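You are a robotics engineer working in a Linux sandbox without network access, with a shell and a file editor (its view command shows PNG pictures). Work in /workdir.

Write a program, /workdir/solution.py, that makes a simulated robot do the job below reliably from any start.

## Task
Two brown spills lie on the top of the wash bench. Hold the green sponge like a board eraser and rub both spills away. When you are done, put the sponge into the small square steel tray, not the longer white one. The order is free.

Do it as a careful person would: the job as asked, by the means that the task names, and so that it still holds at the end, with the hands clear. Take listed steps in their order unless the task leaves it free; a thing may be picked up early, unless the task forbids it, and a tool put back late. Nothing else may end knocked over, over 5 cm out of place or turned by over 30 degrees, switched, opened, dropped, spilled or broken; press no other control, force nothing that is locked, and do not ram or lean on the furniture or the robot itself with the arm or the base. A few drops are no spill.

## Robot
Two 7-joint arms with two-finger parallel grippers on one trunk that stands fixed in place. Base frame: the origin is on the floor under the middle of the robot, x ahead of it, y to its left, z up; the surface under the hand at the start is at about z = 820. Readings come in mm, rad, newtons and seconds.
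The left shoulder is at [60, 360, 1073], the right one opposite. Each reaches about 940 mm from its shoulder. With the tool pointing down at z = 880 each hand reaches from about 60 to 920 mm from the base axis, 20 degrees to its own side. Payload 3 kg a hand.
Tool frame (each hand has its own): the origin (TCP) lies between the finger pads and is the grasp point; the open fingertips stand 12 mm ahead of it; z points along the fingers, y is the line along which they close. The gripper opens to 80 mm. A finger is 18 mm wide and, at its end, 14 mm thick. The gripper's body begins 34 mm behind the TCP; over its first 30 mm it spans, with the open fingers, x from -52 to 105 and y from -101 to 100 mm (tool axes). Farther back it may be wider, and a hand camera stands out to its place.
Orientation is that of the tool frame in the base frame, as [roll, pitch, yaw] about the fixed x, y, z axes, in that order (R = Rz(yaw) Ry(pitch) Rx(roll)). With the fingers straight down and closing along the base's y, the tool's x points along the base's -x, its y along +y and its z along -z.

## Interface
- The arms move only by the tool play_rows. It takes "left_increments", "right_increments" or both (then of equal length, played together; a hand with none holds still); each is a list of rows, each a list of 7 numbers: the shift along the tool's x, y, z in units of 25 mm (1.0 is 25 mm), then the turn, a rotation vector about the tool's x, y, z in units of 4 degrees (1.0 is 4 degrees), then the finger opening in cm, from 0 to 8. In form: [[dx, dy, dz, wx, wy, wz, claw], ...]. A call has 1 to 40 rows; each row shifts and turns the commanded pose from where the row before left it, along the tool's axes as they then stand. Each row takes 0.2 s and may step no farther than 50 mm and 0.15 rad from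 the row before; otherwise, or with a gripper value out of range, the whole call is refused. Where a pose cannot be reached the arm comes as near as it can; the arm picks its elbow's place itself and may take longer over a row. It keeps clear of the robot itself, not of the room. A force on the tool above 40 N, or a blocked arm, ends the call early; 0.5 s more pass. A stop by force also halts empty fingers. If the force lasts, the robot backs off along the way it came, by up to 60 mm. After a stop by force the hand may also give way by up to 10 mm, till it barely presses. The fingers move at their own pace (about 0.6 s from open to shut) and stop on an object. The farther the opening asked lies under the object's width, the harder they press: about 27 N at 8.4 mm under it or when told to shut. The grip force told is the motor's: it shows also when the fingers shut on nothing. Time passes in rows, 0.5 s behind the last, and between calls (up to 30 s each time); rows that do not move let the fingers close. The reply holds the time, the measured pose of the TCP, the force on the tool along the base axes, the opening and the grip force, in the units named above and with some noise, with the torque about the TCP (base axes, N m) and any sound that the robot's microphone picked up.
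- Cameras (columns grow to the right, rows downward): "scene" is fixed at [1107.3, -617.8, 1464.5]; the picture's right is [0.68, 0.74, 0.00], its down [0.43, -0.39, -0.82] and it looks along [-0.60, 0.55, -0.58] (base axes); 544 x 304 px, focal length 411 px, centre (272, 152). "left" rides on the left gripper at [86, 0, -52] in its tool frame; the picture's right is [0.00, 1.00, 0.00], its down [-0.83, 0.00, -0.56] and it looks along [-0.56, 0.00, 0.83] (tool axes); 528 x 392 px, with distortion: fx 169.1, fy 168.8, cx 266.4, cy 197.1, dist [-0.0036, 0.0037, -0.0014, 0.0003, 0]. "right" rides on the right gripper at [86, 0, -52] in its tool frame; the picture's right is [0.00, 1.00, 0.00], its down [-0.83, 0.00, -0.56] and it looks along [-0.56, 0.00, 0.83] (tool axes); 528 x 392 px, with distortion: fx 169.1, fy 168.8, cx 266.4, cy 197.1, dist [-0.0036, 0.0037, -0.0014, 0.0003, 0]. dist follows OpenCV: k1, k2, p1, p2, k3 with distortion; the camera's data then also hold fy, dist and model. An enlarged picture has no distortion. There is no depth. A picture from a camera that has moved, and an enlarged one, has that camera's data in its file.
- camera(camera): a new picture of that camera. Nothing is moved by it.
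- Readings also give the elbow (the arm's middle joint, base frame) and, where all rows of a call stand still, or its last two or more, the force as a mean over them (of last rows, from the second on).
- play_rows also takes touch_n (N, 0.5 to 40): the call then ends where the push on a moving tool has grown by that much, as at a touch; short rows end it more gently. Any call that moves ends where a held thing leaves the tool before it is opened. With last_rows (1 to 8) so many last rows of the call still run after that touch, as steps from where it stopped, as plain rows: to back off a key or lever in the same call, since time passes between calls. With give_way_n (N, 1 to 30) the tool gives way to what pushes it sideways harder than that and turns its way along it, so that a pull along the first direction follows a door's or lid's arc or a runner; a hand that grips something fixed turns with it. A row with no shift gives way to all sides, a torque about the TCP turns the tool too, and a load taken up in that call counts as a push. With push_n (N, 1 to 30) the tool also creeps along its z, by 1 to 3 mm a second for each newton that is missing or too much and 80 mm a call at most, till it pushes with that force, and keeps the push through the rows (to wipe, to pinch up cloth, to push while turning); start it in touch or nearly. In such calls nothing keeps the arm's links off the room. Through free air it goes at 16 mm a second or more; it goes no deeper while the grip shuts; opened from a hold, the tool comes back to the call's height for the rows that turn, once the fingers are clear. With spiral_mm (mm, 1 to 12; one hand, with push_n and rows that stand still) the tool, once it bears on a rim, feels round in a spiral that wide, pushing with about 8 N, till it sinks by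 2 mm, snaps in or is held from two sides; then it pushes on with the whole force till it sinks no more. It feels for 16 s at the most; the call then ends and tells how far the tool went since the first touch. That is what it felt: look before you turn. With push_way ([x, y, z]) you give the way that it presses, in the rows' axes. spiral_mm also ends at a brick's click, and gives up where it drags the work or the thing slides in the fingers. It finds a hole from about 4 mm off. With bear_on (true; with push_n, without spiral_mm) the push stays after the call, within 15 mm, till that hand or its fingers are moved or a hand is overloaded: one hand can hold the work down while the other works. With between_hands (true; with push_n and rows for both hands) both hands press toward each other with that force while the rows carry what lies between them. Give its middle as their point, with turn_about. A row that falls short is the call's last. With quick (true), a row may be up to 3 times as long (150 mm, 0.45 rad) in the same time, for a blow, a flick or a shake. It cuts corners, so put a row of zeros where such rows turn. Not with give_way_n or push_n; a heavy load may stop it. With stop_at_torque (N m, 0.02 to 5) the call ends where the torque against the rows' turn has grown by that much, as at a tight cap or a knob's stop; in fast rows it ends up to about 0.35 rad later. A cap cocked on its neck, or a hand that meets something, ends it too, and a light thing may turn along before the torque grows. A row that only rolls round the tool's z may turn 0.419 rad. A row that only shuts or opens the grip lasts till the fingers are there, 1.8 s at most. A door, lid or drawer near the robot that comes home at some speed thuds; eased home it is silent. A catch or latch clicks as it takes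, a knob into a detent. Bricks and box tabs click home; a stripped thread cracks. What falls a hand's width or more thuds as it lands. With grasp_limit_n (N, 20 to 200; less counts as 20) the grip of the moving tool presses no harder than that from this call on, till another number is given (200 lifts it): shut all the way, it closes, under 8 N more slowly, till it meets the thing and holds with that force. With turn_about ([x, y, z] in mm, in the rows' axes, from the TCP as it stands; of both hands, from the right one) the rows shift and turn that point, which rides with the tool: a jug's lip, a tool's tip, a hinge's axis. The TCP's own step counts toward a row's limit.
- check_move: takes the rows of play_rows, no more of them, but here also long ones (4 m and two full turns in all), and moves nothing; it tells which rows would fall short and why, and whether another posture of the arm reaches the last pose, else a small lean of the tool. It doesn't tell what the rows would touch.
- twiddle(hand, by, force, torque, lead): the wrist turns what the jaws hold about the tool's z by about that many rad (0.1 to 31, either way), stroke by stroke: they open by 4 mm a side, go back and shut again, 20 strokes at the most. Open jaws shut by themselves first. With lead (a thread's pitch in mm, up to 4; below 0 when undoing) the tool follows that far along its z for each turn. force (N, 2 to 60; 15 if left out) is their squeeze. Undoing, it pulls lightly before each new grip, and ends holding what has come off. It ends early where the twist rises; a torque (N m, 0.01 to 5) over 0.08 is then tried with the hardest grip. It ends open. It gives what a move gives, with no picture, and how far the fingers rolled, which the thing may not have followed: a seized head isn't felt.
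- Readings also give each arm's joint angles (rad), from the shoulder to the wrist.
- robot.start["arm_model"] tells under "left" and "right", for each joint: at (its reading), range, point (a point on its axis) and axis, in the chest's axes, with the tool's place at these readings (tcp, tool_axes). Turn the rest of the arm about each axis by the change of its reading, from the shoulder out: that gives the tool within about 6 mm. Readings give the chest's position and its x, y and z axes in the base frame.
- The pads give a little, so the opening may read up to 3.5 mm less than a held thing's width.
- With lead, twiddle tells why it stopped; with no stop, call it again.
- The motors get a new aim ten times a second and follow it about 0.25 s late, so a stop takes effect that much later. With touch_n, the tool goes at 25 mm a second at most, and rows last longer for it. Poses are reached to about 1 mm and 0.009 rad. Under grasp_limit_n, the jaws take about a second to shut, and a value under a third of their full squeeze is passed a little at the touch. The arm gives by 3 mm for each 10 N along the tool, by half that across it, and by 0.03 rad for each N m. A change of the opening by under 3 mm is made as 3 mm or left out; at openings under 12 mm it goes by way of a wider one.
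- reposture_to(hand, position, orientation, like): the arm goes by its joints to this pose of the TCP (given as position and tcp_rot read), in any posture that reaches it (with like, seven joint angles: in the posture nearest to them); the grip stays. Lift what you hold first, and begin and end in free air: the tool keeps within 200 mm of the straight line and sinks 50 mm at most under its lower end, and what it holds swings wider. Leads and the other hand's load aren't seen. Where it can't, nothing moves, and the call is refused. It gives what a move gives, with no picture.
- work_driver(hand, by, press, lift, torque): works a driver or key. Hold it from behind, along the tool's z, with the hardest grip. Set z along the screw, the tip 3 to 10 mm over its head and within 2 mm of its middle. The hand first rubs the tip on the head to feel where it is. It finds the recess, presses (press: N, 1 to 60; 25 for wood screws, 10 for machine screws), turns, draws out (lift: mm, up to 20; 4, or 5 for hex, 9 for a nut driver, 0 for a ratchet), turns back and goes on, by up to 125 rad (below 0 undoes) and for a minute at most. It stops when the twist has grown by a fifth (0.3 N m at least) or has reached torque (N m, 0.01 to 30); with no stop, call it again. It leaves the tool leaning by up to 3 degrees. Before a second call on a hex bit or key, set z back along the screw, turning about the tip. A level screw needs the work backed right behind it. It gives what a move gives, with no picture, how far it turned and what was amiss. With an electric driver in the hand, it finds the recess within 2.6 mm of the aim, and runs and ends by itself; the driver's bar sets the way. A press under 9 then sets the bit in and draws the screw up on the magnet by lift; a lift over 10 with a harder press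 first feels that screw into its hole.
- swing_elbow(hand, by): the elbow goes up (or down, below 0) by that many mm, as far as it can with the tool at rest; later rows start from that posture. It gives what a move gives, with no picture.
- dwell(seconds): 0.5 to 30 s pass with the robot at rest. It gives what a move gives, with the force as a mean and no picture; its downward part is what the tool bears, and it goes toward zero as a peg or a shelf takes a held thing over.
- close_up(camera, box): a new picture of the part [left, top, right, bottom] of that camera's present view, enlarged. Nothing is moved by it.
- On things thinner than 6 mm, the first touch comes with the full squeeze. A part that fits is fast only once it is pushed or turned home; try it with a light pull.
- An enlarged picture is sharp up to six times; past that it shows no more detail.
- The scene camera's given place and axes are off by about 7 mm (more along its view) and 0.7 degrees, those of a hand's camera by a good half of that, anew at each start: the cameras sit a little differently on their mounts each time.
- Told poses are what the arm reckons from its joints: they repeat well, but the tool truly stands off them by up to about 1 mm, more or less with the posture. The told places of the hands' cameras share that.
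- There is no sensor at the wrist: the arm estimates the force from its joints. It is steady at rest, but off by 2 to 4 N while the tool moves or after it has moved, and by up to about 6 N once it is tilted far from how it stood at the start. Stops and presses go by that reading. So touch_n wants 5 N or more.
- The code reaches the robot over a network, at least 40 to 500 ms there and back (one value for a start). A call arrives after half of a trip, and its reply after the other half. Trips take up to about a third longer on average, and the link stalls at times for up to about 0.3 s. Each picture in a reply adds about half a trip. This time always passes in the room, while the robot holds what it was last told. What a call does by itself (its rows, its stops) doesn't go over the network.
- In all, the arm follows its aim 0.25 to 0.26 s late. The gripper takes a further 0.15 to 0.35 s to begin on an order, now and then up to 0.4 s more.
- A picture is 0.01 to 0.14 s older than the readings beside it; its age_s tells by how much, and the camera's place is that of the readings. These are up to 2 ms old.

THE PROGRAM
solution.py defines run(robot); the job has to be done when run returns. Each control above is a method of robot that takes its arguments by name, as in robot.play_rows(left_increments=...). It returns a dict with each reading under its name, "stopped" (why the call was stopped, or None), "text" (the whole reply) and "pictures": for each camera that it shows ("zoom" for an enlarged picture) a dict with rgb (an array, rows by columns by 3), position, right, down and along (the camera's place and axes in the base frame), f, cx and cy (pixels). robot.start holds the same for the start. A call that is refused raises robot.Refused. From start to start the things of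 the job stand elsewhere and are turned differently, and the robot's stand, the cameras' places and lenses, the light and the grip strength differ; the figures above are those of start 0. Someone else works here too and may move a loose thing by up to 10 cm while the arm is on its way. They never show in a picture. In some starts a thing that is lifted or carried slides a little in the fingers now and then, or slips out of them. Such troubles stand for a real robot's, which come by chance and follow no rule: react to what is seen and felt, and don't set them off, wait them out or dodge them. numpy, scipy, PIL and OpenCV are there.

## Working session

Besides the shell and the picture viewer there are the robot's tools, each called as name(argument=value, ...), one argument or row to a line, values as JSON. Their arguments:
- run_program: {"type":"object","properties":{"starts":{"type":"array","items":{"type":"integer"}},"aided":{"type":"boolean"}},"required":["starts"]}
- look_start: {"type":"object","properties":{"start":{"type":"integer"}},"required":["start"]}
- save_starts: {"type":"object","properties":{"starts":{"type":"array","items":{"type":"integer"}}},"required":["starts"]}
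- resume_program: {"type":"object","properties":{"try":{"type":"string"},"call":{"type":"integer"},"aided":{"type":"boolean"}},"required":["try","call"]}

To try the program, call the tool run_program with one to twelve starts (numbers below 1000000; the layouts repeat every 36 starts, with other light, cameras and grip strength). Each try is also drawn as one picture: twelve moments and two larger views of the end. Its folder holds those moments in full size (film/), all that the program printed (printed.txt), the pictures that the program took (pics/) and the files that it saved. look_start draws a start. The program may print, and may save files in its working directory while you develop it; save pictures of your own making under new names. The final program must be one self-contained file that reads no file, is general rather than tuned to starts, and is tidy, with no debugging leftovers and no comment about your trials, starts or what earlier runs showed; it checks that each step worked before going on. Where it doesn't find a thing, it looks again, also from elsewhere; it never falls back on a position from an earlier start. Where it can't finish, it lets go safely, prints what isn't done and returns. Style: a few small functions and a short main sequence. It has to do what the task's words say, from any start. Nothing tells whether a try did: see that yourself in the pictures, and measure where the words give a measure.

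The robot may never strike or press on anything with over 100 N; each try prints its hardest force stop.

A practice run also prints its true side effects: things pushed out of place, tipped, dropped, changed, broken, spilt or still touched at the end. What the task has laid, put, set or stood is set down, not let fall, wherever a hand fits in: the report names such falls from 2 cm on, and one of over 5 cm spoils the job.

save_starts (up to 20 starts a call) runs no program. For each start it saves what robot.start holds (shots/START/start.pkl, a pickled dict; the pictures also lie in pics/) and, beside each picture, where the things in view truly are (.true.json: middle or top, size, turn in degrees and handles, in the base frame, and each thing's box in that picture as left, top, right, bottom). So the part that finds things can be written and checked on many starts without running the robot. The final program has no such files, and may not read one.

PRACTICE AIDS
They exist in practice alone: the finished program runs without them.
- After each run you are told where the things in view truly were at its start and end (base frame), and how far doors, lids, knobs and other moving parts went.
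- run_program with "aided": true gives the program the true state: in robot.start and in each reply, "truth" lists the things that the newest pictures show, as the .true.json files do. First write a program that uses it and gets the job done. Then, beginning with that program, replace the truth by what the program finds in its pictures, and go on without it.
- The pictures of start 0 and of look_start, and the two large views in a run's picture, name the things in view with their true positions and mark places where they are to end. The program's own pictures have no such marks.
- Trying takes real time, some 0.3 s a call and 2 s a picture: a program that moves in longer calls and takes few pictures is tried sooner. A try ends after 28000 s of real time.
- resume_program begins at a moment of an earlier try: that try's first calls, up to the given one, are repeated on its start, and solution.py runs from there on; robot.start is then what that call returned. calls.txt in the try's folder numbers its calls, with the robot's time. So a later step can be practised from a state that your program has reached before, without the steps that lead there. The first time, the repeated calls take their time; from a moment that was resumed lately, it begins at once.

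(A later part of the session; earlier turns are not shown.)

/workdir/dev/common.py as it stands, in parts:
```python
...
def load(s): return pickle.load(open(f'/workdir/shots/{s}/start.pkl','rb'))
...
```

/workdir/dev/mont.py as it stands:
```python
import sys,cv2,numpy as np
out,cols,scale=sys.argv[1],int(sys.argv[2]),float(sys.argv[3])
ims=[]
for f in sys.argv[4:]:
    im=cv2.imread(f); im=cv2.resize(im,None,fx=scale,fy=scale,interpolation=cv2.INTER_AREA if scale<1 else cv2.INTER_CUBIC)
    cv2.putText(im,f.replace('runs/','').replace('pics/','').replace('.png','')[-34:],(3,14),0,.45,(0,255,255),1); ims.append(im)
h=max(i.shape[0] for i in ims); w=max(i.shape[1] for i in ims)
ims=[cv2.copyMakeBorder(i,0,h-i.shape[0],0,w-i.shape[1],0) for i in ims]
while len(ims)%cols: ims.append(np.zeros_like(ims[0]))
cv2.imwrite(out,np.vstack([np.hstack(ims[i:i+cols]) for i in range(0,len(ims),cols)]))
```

```bash
cd /workdir; ls; ls dev runs | head -80; cat dev/core.py
```

```text
dev
pics
runs
shots
solution.py
start0
dev:
common.py
core.py
data.py
debug_tail.py
lib.py
m.png
m2.png
mont.py
o.py
o1.png
o2.png
see.py
sheet.py
sheet_left_0.png
sheet_left_18.png
sheet_left_27.png
sheet_left_9.png
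sheet_right_0.png
sheet_right_18.png
sheet_right_27.png
sheet_right_9.png
sheet_scene_0.png
sheet_scene_12.png
sheet_scene_24.png
t1.py
t2.py
t3.py
t4.py
t5.py

runs:
003_start3
004_start8
005_start36
005_start37
005_start38
005_start39
005_start40
005_start41
005_start42
005_start43
005_start44
005_start45
005_start46
005_start47
"""Rub two spills off the wash bench with the sponge, then lay the sponge in the steel tray.

Lengths are in mm, in the base frame. A hand's pose is [x, y, z, yaw, tilt]: at yaw 0 its camera
is on the robot's side, and a positive tilt points the fingers away from the camera.
"""
from collections import namedtuple
from itertools import product

import cv2
import numpy as np
from scipy import ndimage
from scipy.optimize import least_squares
from scipy.spatial.transform import Rotation

BENCH = 820.0
SPONGE = (90.0, 60.0, 32.0)
SPONGE_RESTS = (SPONGE, (90.0, 32.0, 60.0), (60.0, 32.0, 90.0))  # flat, on its side, on its end
TRAY = (160.0, 140.0, 50.0)
TRAY_FLOOR, RIM = BENCH + 7, BENCH + TRAY[2]
TALLEST = BENCH + 175
AREA, CELL = (380.0, 1120.0, -760.0, 520.0), 2.0  # mapped part of the room, and the map's grid

HOLD = 23.0  # the TCP's height over the underside of the held sponge
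HOVER_Z, CARRY_Z, INSPECT_Z, CLEAR_Z = BENCH + 80, BENCH + 98, BENCH + 135, BENCH + 220
OPEN, PRESS_N, PASSES = 80.0, 10.0, 5
LOOKOUTS = ((590, 265, 1180), (690, 200, 1120), (480, 330, 1200), (640, 400, 1180))  # left; right mirrored
PARKED = (450, 400, 1180)

# Points on the gripper in its tool frame: the body, the block in front of it, the camera.
BODY = np.array([*product((-32, 32), np.linspace(-101, 101, 9), (-34, -110)),
                 *product((-52,), (-25, 25), (-40, -100)),
                 *product((96,), (-20, 20), (-45,)), *product((112,), (-20, 20), (-68,))], float)
OPEN_FINGERS = np.array([*product((-9, 9), (-56, -40, 40, 56), (12,))], float)

Sponge = namedtuple("Sponge", "at yaw size misfit")
Tray = namedtuple("Tray", "at yaw score")


class Setback(Exception):
    """A step did not work out; it may after a fresh look."""


def way(angle):
    return np.array([np.cos(angle), np.sin(angle)])


def wrap(angle, period=2 * np.pi):
    return (angle + period / 2) % period - period / 2


def apart(a, b):
    return np.linalg.norm(np.subtract(a, b), axis=-1)


def at_height(pose, z):
    return np.array([pose[0], pose[1], z, pose[3], pose[4]])


def frame(pose):
    return Rotation.from_euler("yz", [-pose[4], pose[3]]).as_matrix() @ np.diag([-1.0, 1.0, -1.0])


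def trace(start, waypoints, step):
    """Poses along straight legs, no farther apart than one row may go."""
    poses = []
    for end in waypoints:
        count = max(apart(start[:3], end[:3]) / step, apart(start[3:], end[3:]) / 0.12)
        poses += list(np.linspace(start, end, int(count) + 2)[1:])
        start = end
    return poses


# ---------------------------------------------------------------- seeing

def grid(area=AREA, cell=CELL):
    return np.stack(np.meshgrid(np.arange(*area[:2], cell), np.arange(*area[2:], cell), indexing="ij"), -1)


def around(point, half):
    return (point[0] - half, point[0] + half, point[1] - half, point[1] + half)


def lookup(chart, points):
    cells = (np.atleast_2d(points)[:, :2] - AREA[::2]) / CELL
    return ndimage.map_coordinates(chart, cells.T, order=1, mode="nearest")


def project(pic, points):
    ray = points - pic["position"]
    depth = np.maximum(ray @ pic["along"], 1.0)
    x, y = ray @ pic["right"] / depth, ray @ pic["down"] / depth
    k1, k2, p1, p2, k3 = pic.get("dist", np.zeros(5))
    r2 = np.minimum(x * x + y * y, 6.0)
    radial = 1 + r2 * (k1 + r2 * (k2 + r2 * k3))
    x, y = (x * radial + 2 * p1 * x * y + p2 * (r2 + 2 * x * x),
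            y * radial + 2 * p2 * x * y + p1 * (r2 + 2 * y * y))
    return pic["f"] * x + pic["cx"], pic.get("fy", pic["f"]) * y + pic["cy"]


def top_view(pic, z, xy):
    """A hand camera's picture laid on the level plane z, and where the gripper leaves it in view."""
    u, v = project(pic, np.dstack([xy, np.full(xy.shape[:2], z)]))
    rgb = cv2.remap(pic["rgb"].astype(np.float32), u.astype(np.float32), v.astype(np.float32),
                    cv2.INTER_LINEAR, borderMode=cv2.BORDER_REPLICATE)
    side, low = np.abs(u - pic["cx"]) / pic["f"], (v - pic["cy"]) / pic["f"]
    fingers = (low > 0.25) & (side > 0.3) & (side < 0.42 + low)
    return rgb, (u > 1) & (u < pic["rgb"].shape[1] - 2) & (v > 1) & (low < 0.78) & ~fingers


def is_green(rgb):
    r, g, b = np.moveaxis(cv2.GaussianBlur(rgb.astype(np.float32), (0, 0), 0.8), -1, 0)
    green = (g - (r + b) / 2 > 0.24 * g + 3) & (g > 1.12 * b) & (g > 1.3 * r)
    return ndimage.binary_opening(green, iterations=2)


def blobs(mask, least, most, cell=CELL):
    labels, _ = ndimage.label(mask)
    areas = np.bincount(labels.ravel()) * cell ** 2
    return [labels == k for k in range(1, len(areas)) if least < areas[k] < most]


def distance_to(mask):
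    return ndimage.distance_transform_edt(~mask) * CELL if mask.any() else np.full(mask.shape, 1000.0)


def fit_block(outline, eye, z, size):
    """Place a rounded block on the bench so that its silhouette on the plane z fits the outline."""
    ways, rounding = way(np.linspace(0, 2 * np.pi, 48, endpoint=False)), 7.0
    seen = ((outline - eye[:2]) @ ways).max(0)
    corners = np.array([*product((-1, 1), (-1, 1))]) * (np.array(size[:2]) / 2 - rounding)
    scales = (eye[2] - z) / (eye[2] - BENCH - np.array([[2.0], [size[2] - 1]]))

    def misfit(pose):
        placed = pose[:2] - eye[:2] + corners @ np.array([way(pose[2]), way(pose[2] + np.pi / 2)])
        return (((placed @ ways).max(0) + rounding) * scales).max(0) - seen

    best = min((least_squares(misfit, [*outline.mean(0), yaw], x_scale=[1, 1, 0.02], loss="soft_l1")
                for yaw in np.arange(4) * np.pi / 4), key=lambda fit: fit.cost)
    return Sponge(best.x[:2], best.x[2], size, np.sqrt(np.mean(best.fun ** 2)))


def find_sponge(*pics):
    """The best fitting green block; it counts as lying flat unless another rest fits far better."""
    z, xy, found = BENCH + SPONGE[2] / 2, grid(cell=1.5), []
    for pic in pics:
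        green = is_green(top_view(pic, z, xy)[0])
        u, v = project(pic, np.dstack([xy, np.full(xy.shape[:2], z)]))
        green &= (u > 0) & (u < pic["rgb"].shape[1]) & (v > 0) & (v < pic["rgb"].shape[0])
        for blob in blobs(green, 1500, 40000, 1.5):
            outline = xy[blob & ~ndimage.binary_erosion(blob)]
            found += [fit_block(outline, pic["position"], z, size) for size in SPONGE_RESTS]
    return min((s for s in found if s.misfit < 12), default=None,
               key=lambda s: s.misfit if s.size == SPONGE else 1.5 * s.misfit + 1.5)


def find_tray(pic, area=AREA, sides=4):
    """The rectangle of the tray's size at rim height that has a bright line along so many sides."""
    rgb, seen = top_view(pic, RIM, grid(area))
    seen &= distance_to(is_green(rgb)) > 6
    light = cv2.GaussianBlur(np.log(rgb.mean(-1) + 20), (0, 0), 0.7)
    rows, cols = light.shape
    span, best = int(np.hypot(rows, cols)), Tray(None, 0.0, 0.0)
    for degrees in range(0, 90, 3):
        turn = cv2.getRotationMatrix2D((cols / 2, rows / 2), degrees, 1)
        turn[:, 2] += (span - cols) / 2, (span - rows) / 2
        turned = cv2.warpAffine(light, turn, (span, span), borderMode=cv2.BORDER_REPLICATE)
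        valid = cv2.warpAffine(seen.astype(np.float32), turn, (span, span))
        lines = [line_strength(turned, valid, axis) for axis in (0, 1)]
        for quarter, size in enumerate((TRAY[:2], TRAY[1::-1])):
            walls = np.sort([np.roll(lines[axis], sign * round((size[axis] / 2 - 2) / CELL), axis)
                             for axis in (0, 1) for sign in (1, -1)], 0)[-sides:]
            score = (walls.mean(0) + walls[0]) / 2
            row, col = np.unravel_index(score.argmax(), score.shape)
            if score[row, col] > best.score:
                place = (cv2.invertAffineTransform(turn) @ [col, row, 1])[::-1] * CELL + area[::2]
                best = Tray(place, np.radians(90 * quarter - degrees), score[row, col])
    return best if best.score > 0.7 else None


def line_strength(light, valid, axis):
    """How much a bright line or edge, as long as a tray's wall, runs square to this axis."""
    a, b = (light - np.roll(light, shift, axis) for shift in (2, -2))
    ridge = np.clip(np.minimum(a, b) / 0.07, -0.5, 1) + np.clip(np.maximum(a, b) / 0.27, 0, 1)
    total, share = (ndimage.uniform_filter1d(m, int(110 / CELL), 1 - axis) for m in (ridge * valid, valid))
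    line = total / np.maximum(share, 0.5)
    return (line + ndimage.maximum_filter1d(line, 3, axis)) / 2


def tint(pic, z):
    """Top view in log colour, relative to the bench, which fills most of the middle of the view."""
    rgb, seen = top_view(pic, BENCH, grid((500, 900, -450, 350), 8.0))
    bench = np.median(np.log(rgb[seen] + 8), 0)
    rgb, seen = top_view(pic, z, grid())
    return np.log(cv2.GaussianBlur(rgb, (0, 0), 1.0) + 8) - bench, seen


def find_bare_bench(pic):
    colour, seen = tint(pic, BENCH)
    light = colour.mean(-1)
    plain = (seen & (ndimage.gaussian_gradient_magnitude(light, 1.0) < 0.025)
             & (np.abs(light) < 0.45) & (np.ptp(colour, axis=-1) < 0.12))
    patches = blobs(ndimage.binary_opening(plain, iterations=3), 0, np.inf)
    return ndimage.binary_closing(max(patches, key=np.sum, default=plain), iterations=5)


def find_spills(pic, bare):
    """The points of each brown patch that has bare bench around it."""
    colour, seen = tint(pic, BENCH)
    red, green, blue = np.moveaxis(colour, -1, 0)
    brown = ndimage.binary_closing(seen & (red - blue > 0.17) & (red - green > 0.08), iterations=2)
    patches = blobs(ndimage.binary_fill_holes(brown), 800, 12000)
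    return [grid()[patch] for patch in patches if bare[np.abs(distance_to(patch) - 10) < 4].mean() > 0.5]


def find_stain(pic, spill):
    """Points at a spill's place that are still browner than the bench around; None if it is hidden."""
    middle = spill.mean(0)
    radius = apart(spill, middle).max() + 12
    xy = grid(around(middle, radius + 25))
    rgb, seen = top_view(pic, BENCH, xy)
    seen &= distance_to(is_green(rgb)) > 10
    inside = apart(xy, middle) < radius
    if seen[apart(xy, middle) < radius - 20].mean() < 0.9:
        return None
    colour = np.log(cv2.GaussianBlur(rgb, (0, 0), 1.5) + 8)
    warmth = colour[..., 0] - colour[..., 2]
    stain = seen & inside & (warmth - np.median(warmth[seen & ~inside]) > 0.045)
    return xy[ndimage.binary_opening(stain)]


def find_tall_things(pics):
    """Distance from each place to dark things that show at every height in every view."""
    dark = True
    for pic, height in product(pics, (5, 40, 75)):
        colour, seen = tint(pic, BENCH + height)
        red, green, blue = np.moveaxis(colour, -1, 0)
        metal = (blue < -0.55) | (red - blue > 0.2) & (blue < 0.1)
        dark = dark & (~seen | metal & (green - red < 0.3))
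    cores = distance_to(~ndimage.binary_fill_holes(distance_to(dark) < 8)) > 40
    cores &= ~ndimage.binary_propagation(cores & (np.indices(cores.shape)[0] == 0), mask=cores)  # the floor
    return distance_to(cores) - 32


# ---------------------------------------------------------------- moving

class Hand:
    def __init__(self, robot, side):
        self.robot, self.side = robot, side
        self.shoulder = np.add(robot.start["chest position"], robot.start["arm_model"][side]["point"][0])
        self.opening = OPEN
        self.held = None  # the sponge's silhouette in the camera, as it was picked up
        self.read(robot.start)

    def read(self, reply):
        self.axes = Rotation.from_euler("xyz", reply[self.side + "_tcp_rot"]).as_matrix()
        self.pose = np.array([*reply[self.side + "_position"],
                              np.arctan2(-self.axes[0, 1], self.axes[1, 1]), np.arcsin(-self.axes[2, 0])])
        self.width = reply[self.side + "_grip_width"]

    def look(self):
        return self.robot.camera(camera=self.side)["pictures"][self.side]

    def play(self, rows, **options):
        """Play the rows; tells why they were stopped, if they were."""
        for first in range(0, len(rows), 40):
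            batch = [[*map(float, row), self.opening / 10] for row in rows[first:first + 40]]
            try:
                reply = self.robot.play_rows(**{self.side + "_increments": batch}, **options)
            except self.robot.Refused as why:
                raise Setback(f"a move was refused: {why}")
            self.read(reply)
            if self.held is not None and self.width < 8:
                self.held = None
                raise Setback("the sponge slipped out of the fingers")
            if reply["stopped"]:
                return reply["stopped"]
        return None

    def rows(self, waypoints, step):
        point, axes, rows = self.pose[:3], self.axes, []
        for pose in trace(self.pose, waypoints, step):
            turn = Rotation.from_matrix(axes.T @ frame(pose)).as_rotvec(degrees=True)
            rows.append([*(axes.T @ (pose[:3] - point) / 25), *(turn / 4)])
            point, axes = pose[:3], frame(pose)
        return rows

    def move(self, *waypoints, step=30.0, **options):
        stopped = self.play(self.rows(waypoints, step), **options)
        if stopped:
            raise Setback(stopped)
        if not options and apart(self.pose[:3], waypoints[-1][:3]) > 2.5:
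            self.play(self.rows(waypoints[-1:], step))
            if apart(self.pose[:3], waypoints[-1][:3]) > 8:
                raise Setback(f"the {self.side} arm fell short")

    def feel(self, pose, newtons=6.0):
        """Go slowly toward the pose; tells whether a touch ended the move."""
        return self.play(self.rows([pose], 4.0), touch_n=newtons) is not None

    def grip(self, opening):
        self.held, self.opening = None, opening
        self.play([np.zeros(6)] * 2)

    def heading(self, point):
        return np.arctan2(point[1] - self.shoulder[1], point[0] - self.shoulder[0])

    def upright(self, place):
        """The upright pose at a place that is given for the left hand and mirrored for the right."""
        return np.array([place[0], place[1] * np.sign(self.shoulder[1]), place[2], 0.0, 0.0])

    def reaches(self, pose, spare=0.0):
        """Whether the wrist, 207 mm up the tool's axis and 88 mm beside it, is within the arm's span."""
        along = frame(pose)[:, 2]
        flange = pose[:3] - 207 * along - self.shoulder
        span = np.hypot(flange @ along, np.linalg.norm(np.cross(flange, along)) - 88)
        return span < 712 - spare and abs(pose[3] - self.heading(pose)) < 1.9 - spare / 100

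    def within_reach(self, pose):
< truncated lines 372-384 >
...  self.hands = Hand(robot, "left"), Hand(robot, "right")
        self.sponge = self.tray = None
        self.spills = []
        self.to_tall = self.to_edge = np.full(grid().shape[:2], 1000.0)

    def other(self, hand):
        return self.hands[hand is self.hands[0]]

    def outside_tray(self, points):
        """How far the points lie outside the tray's walls; negative inside."""
        if self.tray is None:
            return np.full(np.shape(points)[:-1], 1000.0)
        axes = np.array([way(self.tray.yaw), way(self.tray.yaw + np.pi / 2)])
        return (np.abs((points[..., :2] - self.tray.at) @ axes.T) - np.array(TRAY[:2]) / 2).max(-1)

    def clearance(self, pose, parts=BODY):
        """The least gap between these parts of a hand at this pose and tall things or the tray's walls."""
        points = pose[:3] + parts @ frame(pose).T
        gaps = np.minimum(np.where(points[:, 2] < TALLEST, lookup(self.to_tall, points), 1000),
                          np.where(points[:, 2] < RIM + 3, np.abs(self.outside_tray(points)), 1000))
        return gaps.min()

    def free_spot(self, hands, near):
        """A place with bare bench all round, in easy reach of these hands and close to `near`."""
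        xy = grid()
        cost = apart(xy, near) + 4 * np.maximum(90 - self.to_edge, 0) + 8 * np.maximum(150 - self.to_tall, 0)
        cost += 8 * np.maximum(110 - self.outside_tray(xy), 0) + 1000 * (self.to_edge < 55)
        for hand in hands:
            cost += 8 * np.maximum(apart(xy, hand.shoulder[:2]) - 740, 0)
        return xy[np.unravel_index(cost.argmin(), cost.shape)]


def travel(place, hand, goal):
    """Go to the goal over the low things and round the tall ones, or else over those too."""
    level = HOVER_Z if hand.held is None else CARRY_Z
    start, end = (at_height(pose, max(pose[2], level)) for pose in (hand.pose, goal))
    wanted = min(20, place.clearance(start) - 3, place.clearance(end) - 3)
    routes = [[start, (start + end) / 2 - [back, 0, 0, 0, 0], end] for back in (0, 40, 80, 120)]
    over = [hand.within_reach(at_height(pose, max(pose[2], CLEAR_Z))) for pose in (start, end)]
    route = next((r for r in routes if min(map(place.clearance, trace(start, r, 20))) >= wanted),
                 [start, *over, end])
    hand.move(*route, goal, step=35.0 if hand.held is None else 25.0)


def park(place, hand):
    if apart(hand.pose[:3], hand.upright(PARKED)[:3]) > 10:
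        travel(place, hand, hand.upright(PARKED))


def survey(place, spills=0):
    """Map the bench with both empty hands, from further lookouts until all that is needed shows."""
    for lookout in LOOKOUTS:
        for hand in sorted(place.hands, key=lambda h: h.pose[2]):
            hand.opening = hand.opening if hand.pose[2] < HOVER_Z - 10 else OPEN
            travel(place, hand, hand.upright(lookout))
            if hand.width < OPEN - 2:
                hand.grip(OPEN)
        pics = [hand.look() for hand in place.hands]
        place.sponge = find_sponge(*pics)
        place.tray = find_tray(pics[1]) or find_tray(pics[0])
        place.to_tall = find_tall_things(pics)
        bare = find_bare_bench(pics[0]) | find_bare_bench(pics[1])
        for spill in (s for pic in pics for s in find_spills(pic, bare) if spills):
            if all(apart(spill.mean(0), known.mean(0)) > 60 for known in place.spills):
                place.spills.append(spill)
        if place.sponge:
            bare |= apart(grid(), place.sponge.at) < 80
        place.to_edge = distance_to(~np.pad(bare, 1))[1:-1, 1:-1]
        if place.sponge and place.tray and len(place.spills) >= spills:
            return
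    if not place.sponge:
        raise Setback("the sponge is nowhere to be seen")


# ---------------------------------------------------------------- handling the sponge

def grip_pose(place, hand, sponge, spare):
    """An upright grip across the flat sponge's width that the hand reaches freely, or None."""
    heading = hand.heading(sponge.at)
    for turn in sorted(wrap(sponge.yaw - heading + np.array([0, np.pi])), key=abs):
        pose = np.array([*sponge.at, BENCH + HOLD, heading + turn, 0.0])
        if (sponge.size == SPONGE and hand.reaches(at_height(pose, CARRY_Z), spare)
                and place.clearance(pose) > spare and place.clearance(pose, OPEN_FINGERS) > spare / 2):
            return pose
    return None


def pick_up(place, hand):
    """Grip the sponge by its long sides, once it is seen to lie between the fingers."""
    park(place, place.other(hand))
    sponge = place.sponge
    for _ in range(4):
        pose = grip_pose(place, hand, sponge, 0)
        if pose is None:
            raise Setback("the sponge cannot be gripped where it lies now")
        if apart(hand.pose[:3], at_height(pose, HOVER_Z)[:3]) < 10 and abs(hand.pose[3] - pose[3]) < 0.15:
            break
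        travel(place, hand, at_height(pose, HOVER_Z))
        sponge = find_sponge(hand.look())
        if sponge is None or sponge.misfit > 4:
            raise Setback("the sponge is not under the hand")
    hand.move(at_height(pose, HOVER_Z))
    if hand.feel(pose, 8.0) and hand.pose[2] > pose[2] + 4:
        raise Setback("a finger met something beside the sponge")
    sponge = find_sponge(hand.look())
    if sponge is None or apart(sponge.at, pose[:2]) > 12 or abs(wrap(sponge.yaw - pose[3], np.pi)) > 0.25:
        raise Setback("the sponge is not between the fingers")
    hand.grip(0.0)
    if not 8 < hand.width < SPONGE[1]:
        raise Setback("the fingers did not close on the sponge")
    hand.held = is_green(hand.look()["rgb"])
    hand.move(at_height(pose, CARRY_Z), step=20.0)


def sits_well(hand, pic):
    """Whether the sponge still sits in the fingers about as it was picked up."""
    now = is_green(pic["rgb"])
    return (now & hand.held).sum() > 0.75 * (now | hand.held).sum()


def touch_down(hand, pose, lowest):
    """Lower the held sponge until it bears on the surface, which is expected at the pose."""
    touched = hand.feel(at_height(pose, lowest))
    if touched and hand.pose[2] > pose[2] + 6:
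        touched = hand.feel(at_height(pose, lowest))
    if hand.pose[2] > max(pose[2], lowest) + 22:
        raise Setback("the sponge met something on the way down")
    return touched


def release(hand):
    hand.grip(SPONGE[1] + 10)
    hand.move(at_height(hand.pose, max(HOVER_Z, hand.pose[2] + 40)), step=15.0)


def set_down(place, hand):
    """Lay the sponge on the bench where both hands reach it."""
    spot = place.free_spot(place.hands, [hand.pose[0], 0.0])
    pose = np.array([*spot, BENCH + HOLD, 0.0, 0.0])
    travel(place, hand, at_height(pose, CARRY_Z))
    try:
        touch_down(hand, pose, pose[2] - 9)
    except Setback:
        place.to_edge = np.minimum(place.to_edge, apart(grid(), spot))
        raise
    release(hand)


def stroke(place, hand, start, end, tip_z, press):
    """Draw the shut fingertips from start to end at this height, or pressed on what is there."""
    def poses(turn, tilt):
        pose = np.array([*start, tip_z, hand.heading(start) + turn, tilt])
        pose[:3] -= 12 * frame(pose)[:, 2]
        return pose, pose + [*(end - start), 0, 0, 0]

    options = [poses(turn, tilt) for tilt in np.radians([0, 15, 25, 33]) for turn in (0, 0.4, -0.4, 0.8, -0.8)]
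    options = [pair for pair in options if all(hand.reaches(at_height(p, HOVER_Z), 5) for p in pair)]
    first, last = max(options, key=lambda pair: min(25, *map(place.clearance, pair)), default=(None, None))
    if first is None or place.clearance(first) < -10:
        raise Setback("the sponge is out of reach")
    park(place, place.other(hand))
    hand.grip(0.0)
    travel(place, hand, at_height(first, max(HOVER_Z, first[2] + 35)))
    if hand.feel(first - [0, 0, 12 * press, 0, 0]) != press:
        raise Setback("the sponge is not where it was seen")
    hand.move(at_height(last, hand.pose[2] - 1.5 * press), step=10.0)
    hand.move(at_height(hand.pose, max(HOVER_Z, hand.pose[2] + 35)))


def rearrange(place):
    """Tip a standing sponge flat, or slide a flat one to where a hand can grip it."""
    sponge = place.sponge
    hand = min(place.hands, key=lambda h: apart(h.shoulder[:2], sponge.at))
    if sponge.size == SPONGE:
        stroke(place, hand, sponge.at, place.free_spot([hand], sponge.at), BENCH + SPONGE[2], True)
    else:
        across = way(sponge.yaw + np.pi / 2)
        across = max(across, -across, key=lambda a: lookup(place.to_edge, sponge.at + 70 * a)[0])
        stroke(place, hand, sponge.at - 48 * across, sponge.at + 35 * across, BENCH + sponge.size[2] - 12, False)


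def fetch(place, hand):
    """Get the sponge well into this hand, by way of the other hand where need be."""
    for _ in range(6):
        if hand.held is not None and sits_well(hand, hand.look()):
            return
        for holder in place.hands:
            if holder.held is not None:
                set_down(place, holder)
        survey(place)
        takers = [h for h in (hand, place.other(hand)) if grip_pose(place, h, place.sponge, 12) is not None]
        if takers:
            pick_up(place, takers[0])
        else:
            rearrange(place)
    raise Setback(f"the {hand.side} hand cannot get hold of the sponge")


# ---------------------------------------------------------------- the job

def rub(place, hand, points):
    """Press the sponge flat on the bench and rub to and fro, lane by lane, over the points."""
    (x0, y0), (x1, y1) = points.min(0), points.max(0)
    lanes = np.linspace(y0 + 12, y1 - 12, int((y1 - y0) / 30) + 1)
    path = [np.array([x, y, BENCH + HOLD, 0.0, 0.0])
            for k, y in enumerate(lanes) for x in ((x0, x1), (x1, x0))[k % 2]]
    travel(place, hand, at_height(path[0], CARRY_Z))
    if not touch_down(hand, path[0], BENCH + 14):
        raise Setback("the sponge does not reach the bench")
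    for _ in range(PASSES):
        hand.move(*(at_height(pose, hand.pose[2]) for pose in path), step=13.0, push_n=PRESS_N)
        if hand.pose[2] < BENCH + 13.5:
            hand.move(at_height(hand.pose, CARRY_Z))
            set_down(place, hand)
            raise Setback("the sponge has slid up between the fingers")
        path.reverse()


def inspect(place, hand, spill):
    """What is left of the spill, seen past the held sponge."""
    for shift in ((72, 0), (85, -25), (60, -60)):
        travel(place, hand, hand.within_reach([*(spill.mean(0) + shift), INSPECT_Z, 0.0, 0.0]))
        stain = find_stain(hand.look(), spill)
        if stain is not None:
            return stain
    raise Setback("the spill's place is hidden")


def clean(place, spill):
    hand = min(place.hands, key=lambda h: max(apart(h.shoulder[:2], s).max() for s in place.spills))
    fetch(place, hand)
    stain = inspect(place, hand, spill)
    for _ in range(2):
        rub(place, hand, np.vstack([spill, stain]))
        stain = inspect(place, hand, spill)
        if len(stain) < 10:
            return
    set_down(place, hand)
    raise Setback("a stain is left")


def tray_pose(place, hand):
    """Where the held sponge rests squarely on the tray's floor; a far tray takes a tilted hand."""
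    tray, heading = place.tray, hand.heading(place.tray.at)
    turns = sorted((abs(wrap(tray.yaw + k * np.pi / 2 - heading)) + 0.5 * (k % 2 == 0), k) for k in range(4))
    for tilt, back, (_, k) in product(np.radians([0, 8, 15, 22, 30]), (0, 12), turns):
        z = TRAY_FLOOR + HOLD * np.cos(tilt) + SPONGE[0] / 2 * np.sin(tilt)
        yaw = heading + wrap(tray.yaw + k * np.pi / 2 - heading)
        pose = np.array([*(tray.at - back * way(heading)), z, yaw, tilt])
        pose[2] = max(z, RIM + 5 - (BODY @ frame(pose).T)[:, 2].min())
        if hand.reaches(pose + [0, 0, 70, 0, 0], 3) and place.clearance(pose) > 8:
            return pose
    raise Setback("the tray is out of reach")


def lay_in_tray(place, hand):
    """Carry the sponge over the tray, see that the tray is still there, and set the sponge down."""
    for _ in range(4):
        pose = tray_pose(place, hand)
        if apart(hand.pose[:2], pose[:2]) < 15 and abs(hand.pose[3] - pose[3]) < 0.15:
            break
        travel(place, hand, pose + [0, 0, 70, 0, 0])
        pic = hand.look()
        tray = find_tray(pic, around(place.tray.at, 220), sides=3)
        if tray is None or not sits_well(hand, pic):
            set_down(place, hand)
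            raise Setback("the tray has moved, or the sponge has slid in the fingers")
        place.tray = tray
    hand.move(pose + [0, 0, 70, 0, 0])
    touch_down(hand, pose, max(pose[2] - 8, RIM + 4 - (BODY @ frame(pose).T)[:, 2].min()))
    release(hand)


def lies_in_tray(place, hand):
    """Look from straight above whether the whole sponge lies flat between the tray's walls."""
    hand.opening = OPEN
    travel(place, hand, hand.within_reach([*(place.tray.at + [30, 0]), CLEAR_Z, 0.0, 0.0]))
    pic = hand.look()
    sponge, place.tray = find_sponge(pic), find_tray(pic, around(place.tray.at, 220)) or place.tray
    if sponge is None or sponge.misfit > 6:
        return False
    corners = np.array([*product((-0.5, 0.5), (-0.5, 0.5))]) * sponge.size[:2]
    corners = sponge.at + corners @ np.array([way(sponge.yaw), way(sponge.yaw + np.pi / 2)])
    return place.outside_tray(corners).max() < 4


def put_away(place):
    if place.tray is None:
        let_go(place)
        survey(place)
    if place.tray is None:
        raise Setback("the steel tray is nowhere to be seen")
    hand = min(place.hands, key=lambda h: apart(h.shoulder[:2], place.tray.at))
    fetch(place, hand)
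    if place.tray is None:
        raise Setback("the steel tray is nowhere to be seen")
    lay_in_tray(place, hand)
    if not lies_in_tray(place, hand):
        raise Setback("the sponge does not lie in the tray")


def let_go(place):
    for hand in place.hands:
        if hand.held is not None:
            set_down(place, hand)


def finish(place):
    let_go(place)
    for hand in place.hands:
        park(place, hand)


def persist(what, step, *arguments, tries=6):
    """Repeat a step after setbacks; tells whether it was done in the end."""
    for _ in range(tries):
        try:
            step(*arguments)
            return True
        except Setback as why:
            print(f"Setback in {what}: {why}")
    print(f"Not done: {what}")
    return False


def run(robot):
    place = Workplace(robot)
    done = [persist("finding the sponge", survey, place, 2, tries=2), len(place.spills) >= 2]
    if not done[1]:
        print(f"Not done: only {len(place.spills)} of the two spills were found")
    for spill in place.spills:
        done.append(persist(f"rubbing away the spill at {spill.mean(0).round()}", clean, place, spill))
    done.append(persist("putting the sponge into the steel tray", put_away, place))
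    done.append(persist("clearing the hands", finish, place))
    if all(done):
        print("Both spills are rubbed away and the sponge lies in the steel tray.")
```

```bash
cd /workdir; cat dev/debug_tail.py; cat dev/t5.py; cat dev/data.py; cat dev/common.py; nproc
```

```text
# ---- development only
import pickle, sys, functools
_log = open("log.txt", "w")
def _say(*a): print(*a, file=_log, flush=True)
np.set_printoptions(precision=2, suppress=True)
def _truth(r):
    out = []
    for t in r.get("truth", []) or []:
        if t["name"] == "sponge": out.append(("S", t["centre"], t.get("top_z")))
        if t["name"] == "drip tray": out.append(("T", t["centre"], t["yaw"]))
    return out
class _Spy:
    def __init__(s, r): s.r = r; s.start = r.start; s.Refused = r.Refused; s.n = 0
    def play_rows(s, **k):
        r = s.r.play_rows(**k); s.n += 1
        h = "left" if "left_increments" in k else "right"
        _say("  ", s.n, h[0], len(k[h + "_increments"]), {a: b for a, b in k.items() if "incr" not in a} or "", "t", r["time_s"], r[h + "_position"], "F", r[h + "_wrist_force"], "w", r[h + "_grip_width"], (r["stopped"] or "")[:90],
             [l for l in r["text"].split("\n") if "sound" in l or "short" in l or "heard" in l] or "")
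        return r
    def camera(s, **k):
        r = s.r.camera(**k); s.n += 1; _say("  ", s.n, "cam", k["camera"], _truth(r)); return r
def _wrap(name, show):
    f = globals()[name]
    def g(*a, **k):
        if not show: _say(name)
        try: v = f(*a, **k)
        except Setback as e: _say("   !!", name, e); raise
        if show: _say("      ", name, "->", show(v, *a))
        return v
    globals()[name] = g
for _n in "survey pick_up set_down rearrange rub inspect lay_in_tray finish".split(): _wrap(_n, None)
for _n in "find_sponge find_tray lies_in_tray".split(): _wrap(_n, lambda v, *a: v)
_wrap("find_stain", lambda v, *a: None if v is None else len(v))
_wrap("sits_well", lambda v, h, p: (v, round((is_green(p["rgb"]) & h.held).sum() / (is_green(p["rgb"]) | h.held).sum(), 2)))
_run = run
def run(robot):
    _run(_Spy(robot))
import sys,time; sys.path.insert(0,'dev')
from data import *
import core as C
CAS={0:(939,-190),8:(1032,-190)}
S=[(s,load(s)['pictures']) for s in range(36)]+[(int(f.split('start')[1].split('/')[0]),pickle.load(open(f,'rb'))) for f in sorted(glob.glob('/workdir/runs/005_*/views.pkl'))]
t0=time.time()
for s,P in S:
    th=truth(s%36); pics=[P['left'],P['right']]
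    d=C.find_tall_things(pics)
    t=th.get('smeared pump casing',{}).get('centre',CAS.get(s%36))
    sg=C.find_sponge(*pics); ty=C.find_tray(pics[1]); tl=C.find_tray(pics[0])
    bare=C.find_bare_bench(pics[0])|C.find_bare_bench(pics[1])
    print(s,None if t is None else [int(C.lookup(d,t[:2]+150*C.way(a))[0])-75 for a in np.radians([90,180,270])],int(C.lookup(d,th['sponge']['centre'])[0]),'S',err([*sg.at,sg.yaw],sp(th['sponge'])),sg.size[2],'T',ty and (err([*ty.at,ty.yaw],tr(th['drip tray'])).tolist(),round(float(ty.score),2)),'L',tl and (int(C.apart(tl.at,th['drip tray']['centre'][:2])),round(float(tl.score),2)),[len(C.find_spills(p,bare)) for p in pics])
print((time.time()-t0)/len(S))
import glob
from common import *
def sp(t):
    c=np.array(t['corners'])[:,:2]; e=max([c[1]-c[0],c[2]-c[1]],key=np.linalg.norm)
    return np.array([*t['centre'][:2],np.arctan2(e[1],e[0])])
def tr(t): return np.array([*t['centre'][:2],np.radians(t['yaw'])])
def err(a,b):
    return np.round([a[0]-b[0],a[1]-b[1],(np.degrees(a[2]-b[2])+90)%180-90],1)
def sets():
    for s in range(36):
        for c,p in load(s)['pictures'].items(): yield s,'start_'+c,p,truth(s)
    for f in sorted(glob.glob('/workdir/runs/005_*/views.pkl')):
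        s=int(f.split('start')[1].split('/')[0])
        for c,p in pickle.load(open(f,'rb')).items(): yield s,c,p,truth(s%36)
import pickle,cv2,numpy as np,json
def load(s): return pickle.load(open(f'/workdir/shots/{s}/start.pkl','rb'))
def truth(s):
    th={}
    for c in ('scene','left','right'):
        for t in json.load(open(f'/workdir/shots/{s}/pics/000_{c}.true.json'))['things']: th[t['name']]=t
    return th
def project(p,P):
    d=np.asarray(P,float)-p['position']
    z=d@p['along']; zz=np.maximum(z,1e-3)
    x=d@p['right']/zz; y=d@p['down']/zz
    if p.get('dist') is not None:
        k1,k2,p1,p2,k3=p['dist']; r2=np.minimum(x*x+y*y,6)
        k=1+r2*(k1+r2*(k2+r2*k3))
        x,y=x*k+2*p1*x*y+p2*(r2+2*x*x), y*k+p1*(r2+2*y*y)+2*p2*x*y
    return np.stack([p['f']*x+p['cx'],p.get('fy',p['f'])*y+p['cy']],-1)
def ortho(p,z,x0=380,x1=1100,y0=-750,y1=550,res=2.):
    X,Y=np.meshgrid(np.arange(x0,x1,res),np.arange(y0,y1,res),indexing='ij')
    uv=project(p,np.stack([X,Y,np.full_like(X,z)],-1)).astype(np.float32)
    return cv2.remap(p['rgb'],uv[...,0],uv[...,1],cv2.INTER_LINEAR)
2
```

```bash
cd /workdir; sed -n 285,312p dev/core.py; wc dev/core.py; cat dev/core.py dev/debug_tail.py > solution.py
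```

```text
        return rows

    def move(self, *waypoints, step=30.0, **options):
        stopped = self.play(self.rows(waypoints, step), **options)
        if stopped:
            raise Setback(stopped)
        if not options and apart(self.pose[:3], waypoints[-1][:3]) > 2.5:
            self.play(self.rows(waypoints[-1:], step))
            if apart(self.pose[:3], waypoints[-1][:3]) > 8:
                raise Setback(f"the {self.side} arm fell short")

    def feel(self, pose, newtons=6.0):
        """Go slowly toward the pose; tells whether a touch ended the move."""
        return self.play(self.rows([pose], 4.0), touch_n=newtons) is not None

    def grip(self, opening):
        self.held, self.opening = None, opening
        self.play([np.zeros(6)] * 2)

    def heading(self, point):
        return np.arctan2(point[1] - self.shoulder[1], point[0] - self.shoulder[0])

    def upright(self, place):
        """The upright pose at a place that is given for the left hand and mirrored for the right."""
        return np.array([place[0], place[1] * np.sign(self.shoulder[1]), place[2], 0.0, 0.0])

    def reaches(self, pose, spare=0.0):
        """Whether the wrist, 207 mm up the tool's axis and 88 mm beside it, is within the arm's span."""
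  666  3767 29783 dev/core.py
```

run_program(
  starts=[3],
  aided=true,
)

```text
start 3: the program ran to its end; ended at 450 s after 189 calls; force stops 0; side effects: none; picture: runs/006_start3/film.png
truly, at the start (base frame, mm): sponge middle [568.0, 33.0, 836.0]; drip tray middle [536.0, -430.0, 845.0], turned 111.0 degrees; smeared pump casing middle [800.0, -287.0, 904.0], turned 0.0 degrees; ultrasonic bath start button middle [683.0, 470.0, 850.0], slid to -0.0 (shut 0.0, open 5.0)
truly, at the end (base frame, mm): sponge middle [568.0, 33.0, 836.0]; drip tray middle [536.0, -430.0, 845.0], turned 111.0 degrees; ultrasonic bath start button middle [683.0, 470.0, 850.0], slid to -0.0 (shut 0.0, open 5.0); ultrasonic bath lid middle [789.0, 550.0, 1003.0], turned to -0.0 degrees (shut 0.0, open 100.0)
truly, parts that move: ultrasonic bath start button slides from 0 (shut) to 5 (open) mm: -0 at the start, -0 to -0 on the way, -0 at the end; ultrasonic bath lid turns from 0 (shut) to 100 (open) degrees: -0 at the start, -0 to -0 on the way, -0 at the end
Setback in rubbing away the spill at [649. 198.]: the sponge is not between the fingers
Setback in rubbing away the spill at [649. 198.]: the sponge is not between the fingers
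Setback in rubbing away the spill at [649. 198.]: the sponge is not between the fingers
Setback in rubbing away the spill at [649. 198.]: the sponge is not between the fingers
Setback in rubbing away the spill at [649. 198.]: the sponge is not between the fingers
Setback in rubbing away the spill at [649. 198.]: the sponge is not between the fingers
Not done: rubbing away the spill at [649. 198.]
Setback in rubbing away the spill at [668.  21.]: the sponge is not between the fingers
Setback in rubbing away the spill at [668.  21.]: the sponge is not between the fingers
Setback in rubbing away the spill at [668.  21.]: the sponge is not between the fingers
Setback in rubbing away the spill at [668.  21.]: the sponge is not between the fingers
Setback in rubbing away the spill at [668.  21.]: the sponge is not between the fingers
Setback in rubbing away the spill at [668.  21.]: the sponge is not between the fingers
Not done: rubbing away the spill at [668.  21.]
Setback in putting the sponge into the steel tray: the sponge is not between the fingers
Setback in putting the sponge into the steel tray: the sponge is not between the fingers
Setback in putting the sponge into the steel tray: the sponge is not between the fingers
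Setback in putting the sponge into the steel tray: the sponge is not between the fingers
Setback in putting the sponge into the steel tray: the sponge is not between the fingers
Setback in putting the sponge into the steel tray: the sponge is not between the fingers
Not done: putting the sponge into the steel tray
```

```bash
cd /workdir; head -40 runs/006_start3/log.txt; ls runs/006_start3/pics | head -12; sed -n 312,330p dev/core.py
```

```text
survey
   1 l 8  t 2.3 [590.1, 265.7, 1180.1] F [-0.3, 0.0, -0.2] w 80.0  
   2 r 6  t 4.3 [589.7, -265.2, 1180.2] F [0.7, 0.2, -0.2] w 80.0  
   3 cam left [('S', [568.0, 33.0, 836.0], 852.0), ('T', [536.0, -430.0, 845.0], 111.0)]
   4 cam right [('S', [568.0, 33.0, 836.0], 852.0), ('T', [536.0, -430.0, 845.0], 111.0)]
       find_sponge -> Sponge(at=array([568.9 ,  31.04]), yaw=np.float64(1.377640059950077), size=(90.0, 60.0, 32.0), misfit=np.float64(1.1508936723481704))
       find_tray -> Tray(at=array([ 534.56, -426.57]), yaw=np.float64(-1.2042771838760873), score=np.float32(1.0319394))
survey
   5 l 4  t 10.4 [589.3, 264.6, 1180.2] F [0.4, 0.7, -0.3] w 80.0  
   6 r 4  t 12.0 [590.8, -265.5, 1180.1] F [0.6, 0.2, -0.3] w 80.0  
   7 cam left [('S', [568.0, 33.0, 836.0], 852.0), ('T', [536.0, -430.0, 845.0], 111.0)]
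   8 cam right [('S', [568.0, 33.0, 836.0], 852.0), ('T', [536.0, -430.0, 845.0], 111.0)]
       find_sponge -> Sponge(at=array([568.6 ,  31.14]), yaw=np.float64(1.378373308268137), size=(90.0, 60.0, 32.0), misfit=np.float64(1.0015037846396162))
       find_tray -> Tray(at=array([ 534.56, -426.57]), yaw=np.float64(-1.2042771838760873), score=np.float32(0.9901252))
pick_up
   9 r 8  t 18.7 [449.4, -398.7, 1179.6] F [0.8, -0.1, -0.2] w 80.0  
   10 l 18  t 23.2 [568.0, 31.9, 899.4] F [-0.9, 0.9, 1.3] w 80.0  
   11 cam left [('S', [568.0, 33.0, 836.0], 852.0), ('T', [536.0, -430.0, 845.0], 111.0)]
       find_sponge -> Sponge(at=array([564.82,  34.51]), yaw=np.float64(1.3979441355492312), size=(90.0, 60.0, 32.0), misfit=np.float64(0.7313170972964105))
   12 l 1  t 24.9 [565.8, 33.9, 900.4] F [0.6, 0.7, 0.2] w 80.0  
   13 l 15 {'touch_n': 8.0} t 28.7 [563.8, 34.5, 843.1] F [0.1, 0.1, 1.3] w 80.0  
   14 cam left [('S', [568.0, 33.0, 836.0], 852.0), ('T', [536.0, -430.0, 845.0], 111.0)]
       find_sponge -> None
   !! pick_up the sponge is not between the fingers
survey
   15 l 19  t 34.0 [590.4, 265.3, 1180.1] F [-1.0, 0.0, 0.2] w 80.0  
   16 r 8  t 36.4 [590.5, -265.3, 1180.7] F [-0.4, -0.7, -0.5] w 80.0  
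   17 cam left [('S', [568.0, 33.0, 836.0], 852.0), ('T', [536.0, -430.0, 845.0], 111.0)]
   18 cam right [('S', [568.0, 33.0, 836.0], 852.0), ('T', [536.0, -430.0, 845.0], 111.0)]
       find_sponge -> Sponge(at=array([568.83,  31.05]), yaw=np.float64(1.37447867986763), size=(90.0, 60.0, 32.0), misfit=np.float64(0.9623070941314814))
       find_tray -> Tray(at=array([ 534.56, -426.57]), yaw=np.float64(-1.2042771838760873), score=np.float32(0.99692893))
pick_up
   19 r 8  t 43.3 [449.4, -399.5, 1179.5] F [1.0, -1.0, 0.3] w 80.0  
   20 l 18  t 47.8 [569.5, 30.3, 899.5] F [-1.3, 0.8, 0.4] w 80.0  
   21 cam left [('S', [568.0, 33.0, 836.0], 852.0), ('T', [536.0, -430.0, 845.0], 111.0)]
       find_sponge -> Sponge(at=array([564.92,  33.88]), yaw=np.float64(1.3931158175385387), size=(90.0, 60.0, 32.0), misfit=np.float64(0.6755984248470671))
   22 l 1  t 49.5 [564.0, 34.0, 900.0] F [-1.1, -0.7, 0.0] w 80.0  
   23 l 15 {'touch_n': 8.0} t 53.3 [565.8, 34.0, 843.2] F [-1.0, 0.3, 1.0] w 80.0  
   24 cam left [('S', [568.0, 33.0, 836.0], 852.0), ('T', [536.0, -430.0, 845.0], 111.0)]
       find_sponge -> None
000_left.json
000_left.png
000_right.json
000_right.png
000_scene.json
000_scene.png
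003_left.json
003_left.png
004_right.json
004_right.png
009_left.json
009_left.png
        """Whether the wrist, 207 mm up the tool's axis and 88 mm beside it, is within the arm's span."""
        along = frame(pose)[:, 2]
        flange = pose[:3] - 207 * along - self.shoulder
        span = np.hypot(flange @ along, np.linalg.norm(np.cross(flange, along)) - 88)
        return span < 712 - spare and abs(pose[3] - self.heading(pose)) < 1.9 - spare / 100

    def within_reach(self, pose):
        pose = np.array(pose, float)
        for _ in range(40):
            if self.reaches(np.array([*pose[:3], self.heading(pose), pose[4]]), 8):
                break
            pose[:2] -= 5 * way(self.heading(pose))
        return pose


class Workplace:
    """The two hands, and what was last seen on the bench."""

    def __init__(self, robot):
```

```bash
cd /workdir; ls runs/006_start3/pics | grep png | head -8; python3 dev/mont.py dev/m.png 2 1 $(ls runs/006_start3/pics/*_left.png | sed -n 4,5p)
```

```text
000_left.png
000_right.png
000_scene.png
003_left.png
004_right.png
009_left.png
010_right.png
014_left.png
```

View /workdir/dev/m.png

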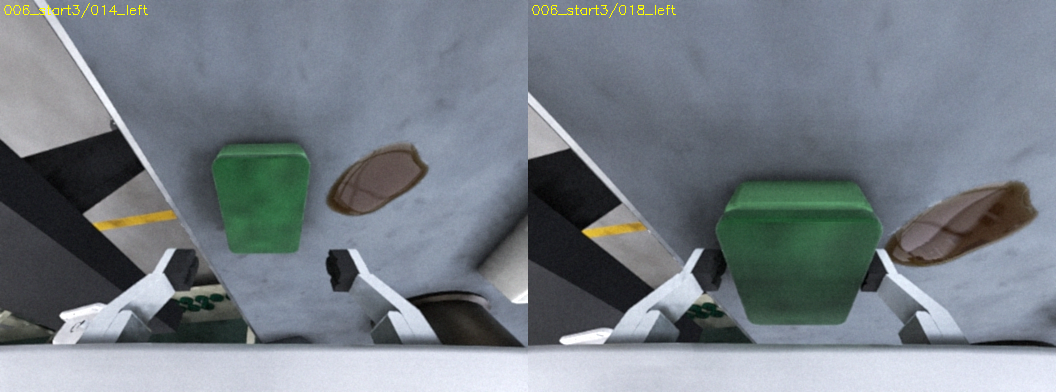

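```bash
cd /workdir; cat runs/006_start3/pics/018_left.json | head -50; cat > dev/rp.py <<'E'
import json,cv2,numpy as np
def rp(f):
    j=json.load(open(f[:-4]+'.json')); return j,cv2.imread(f)[...,::-1]
E
```

```text
{"position": [578.4, 119.4, 895.3], "right": [0.984, -0.1782, 0.0034], "down": [-0.1492, -0.813, 0.5629], "along": [-0.0976, -0.5544, -0.8266], "f": 169.1, "cx": 266.4, "cy": 197.1, "fy": 168.8, "dist": [-0.0036, 0.0037, -0.0014, 0.0003, 0], "model": "radial", "age_s": 0.069}
```

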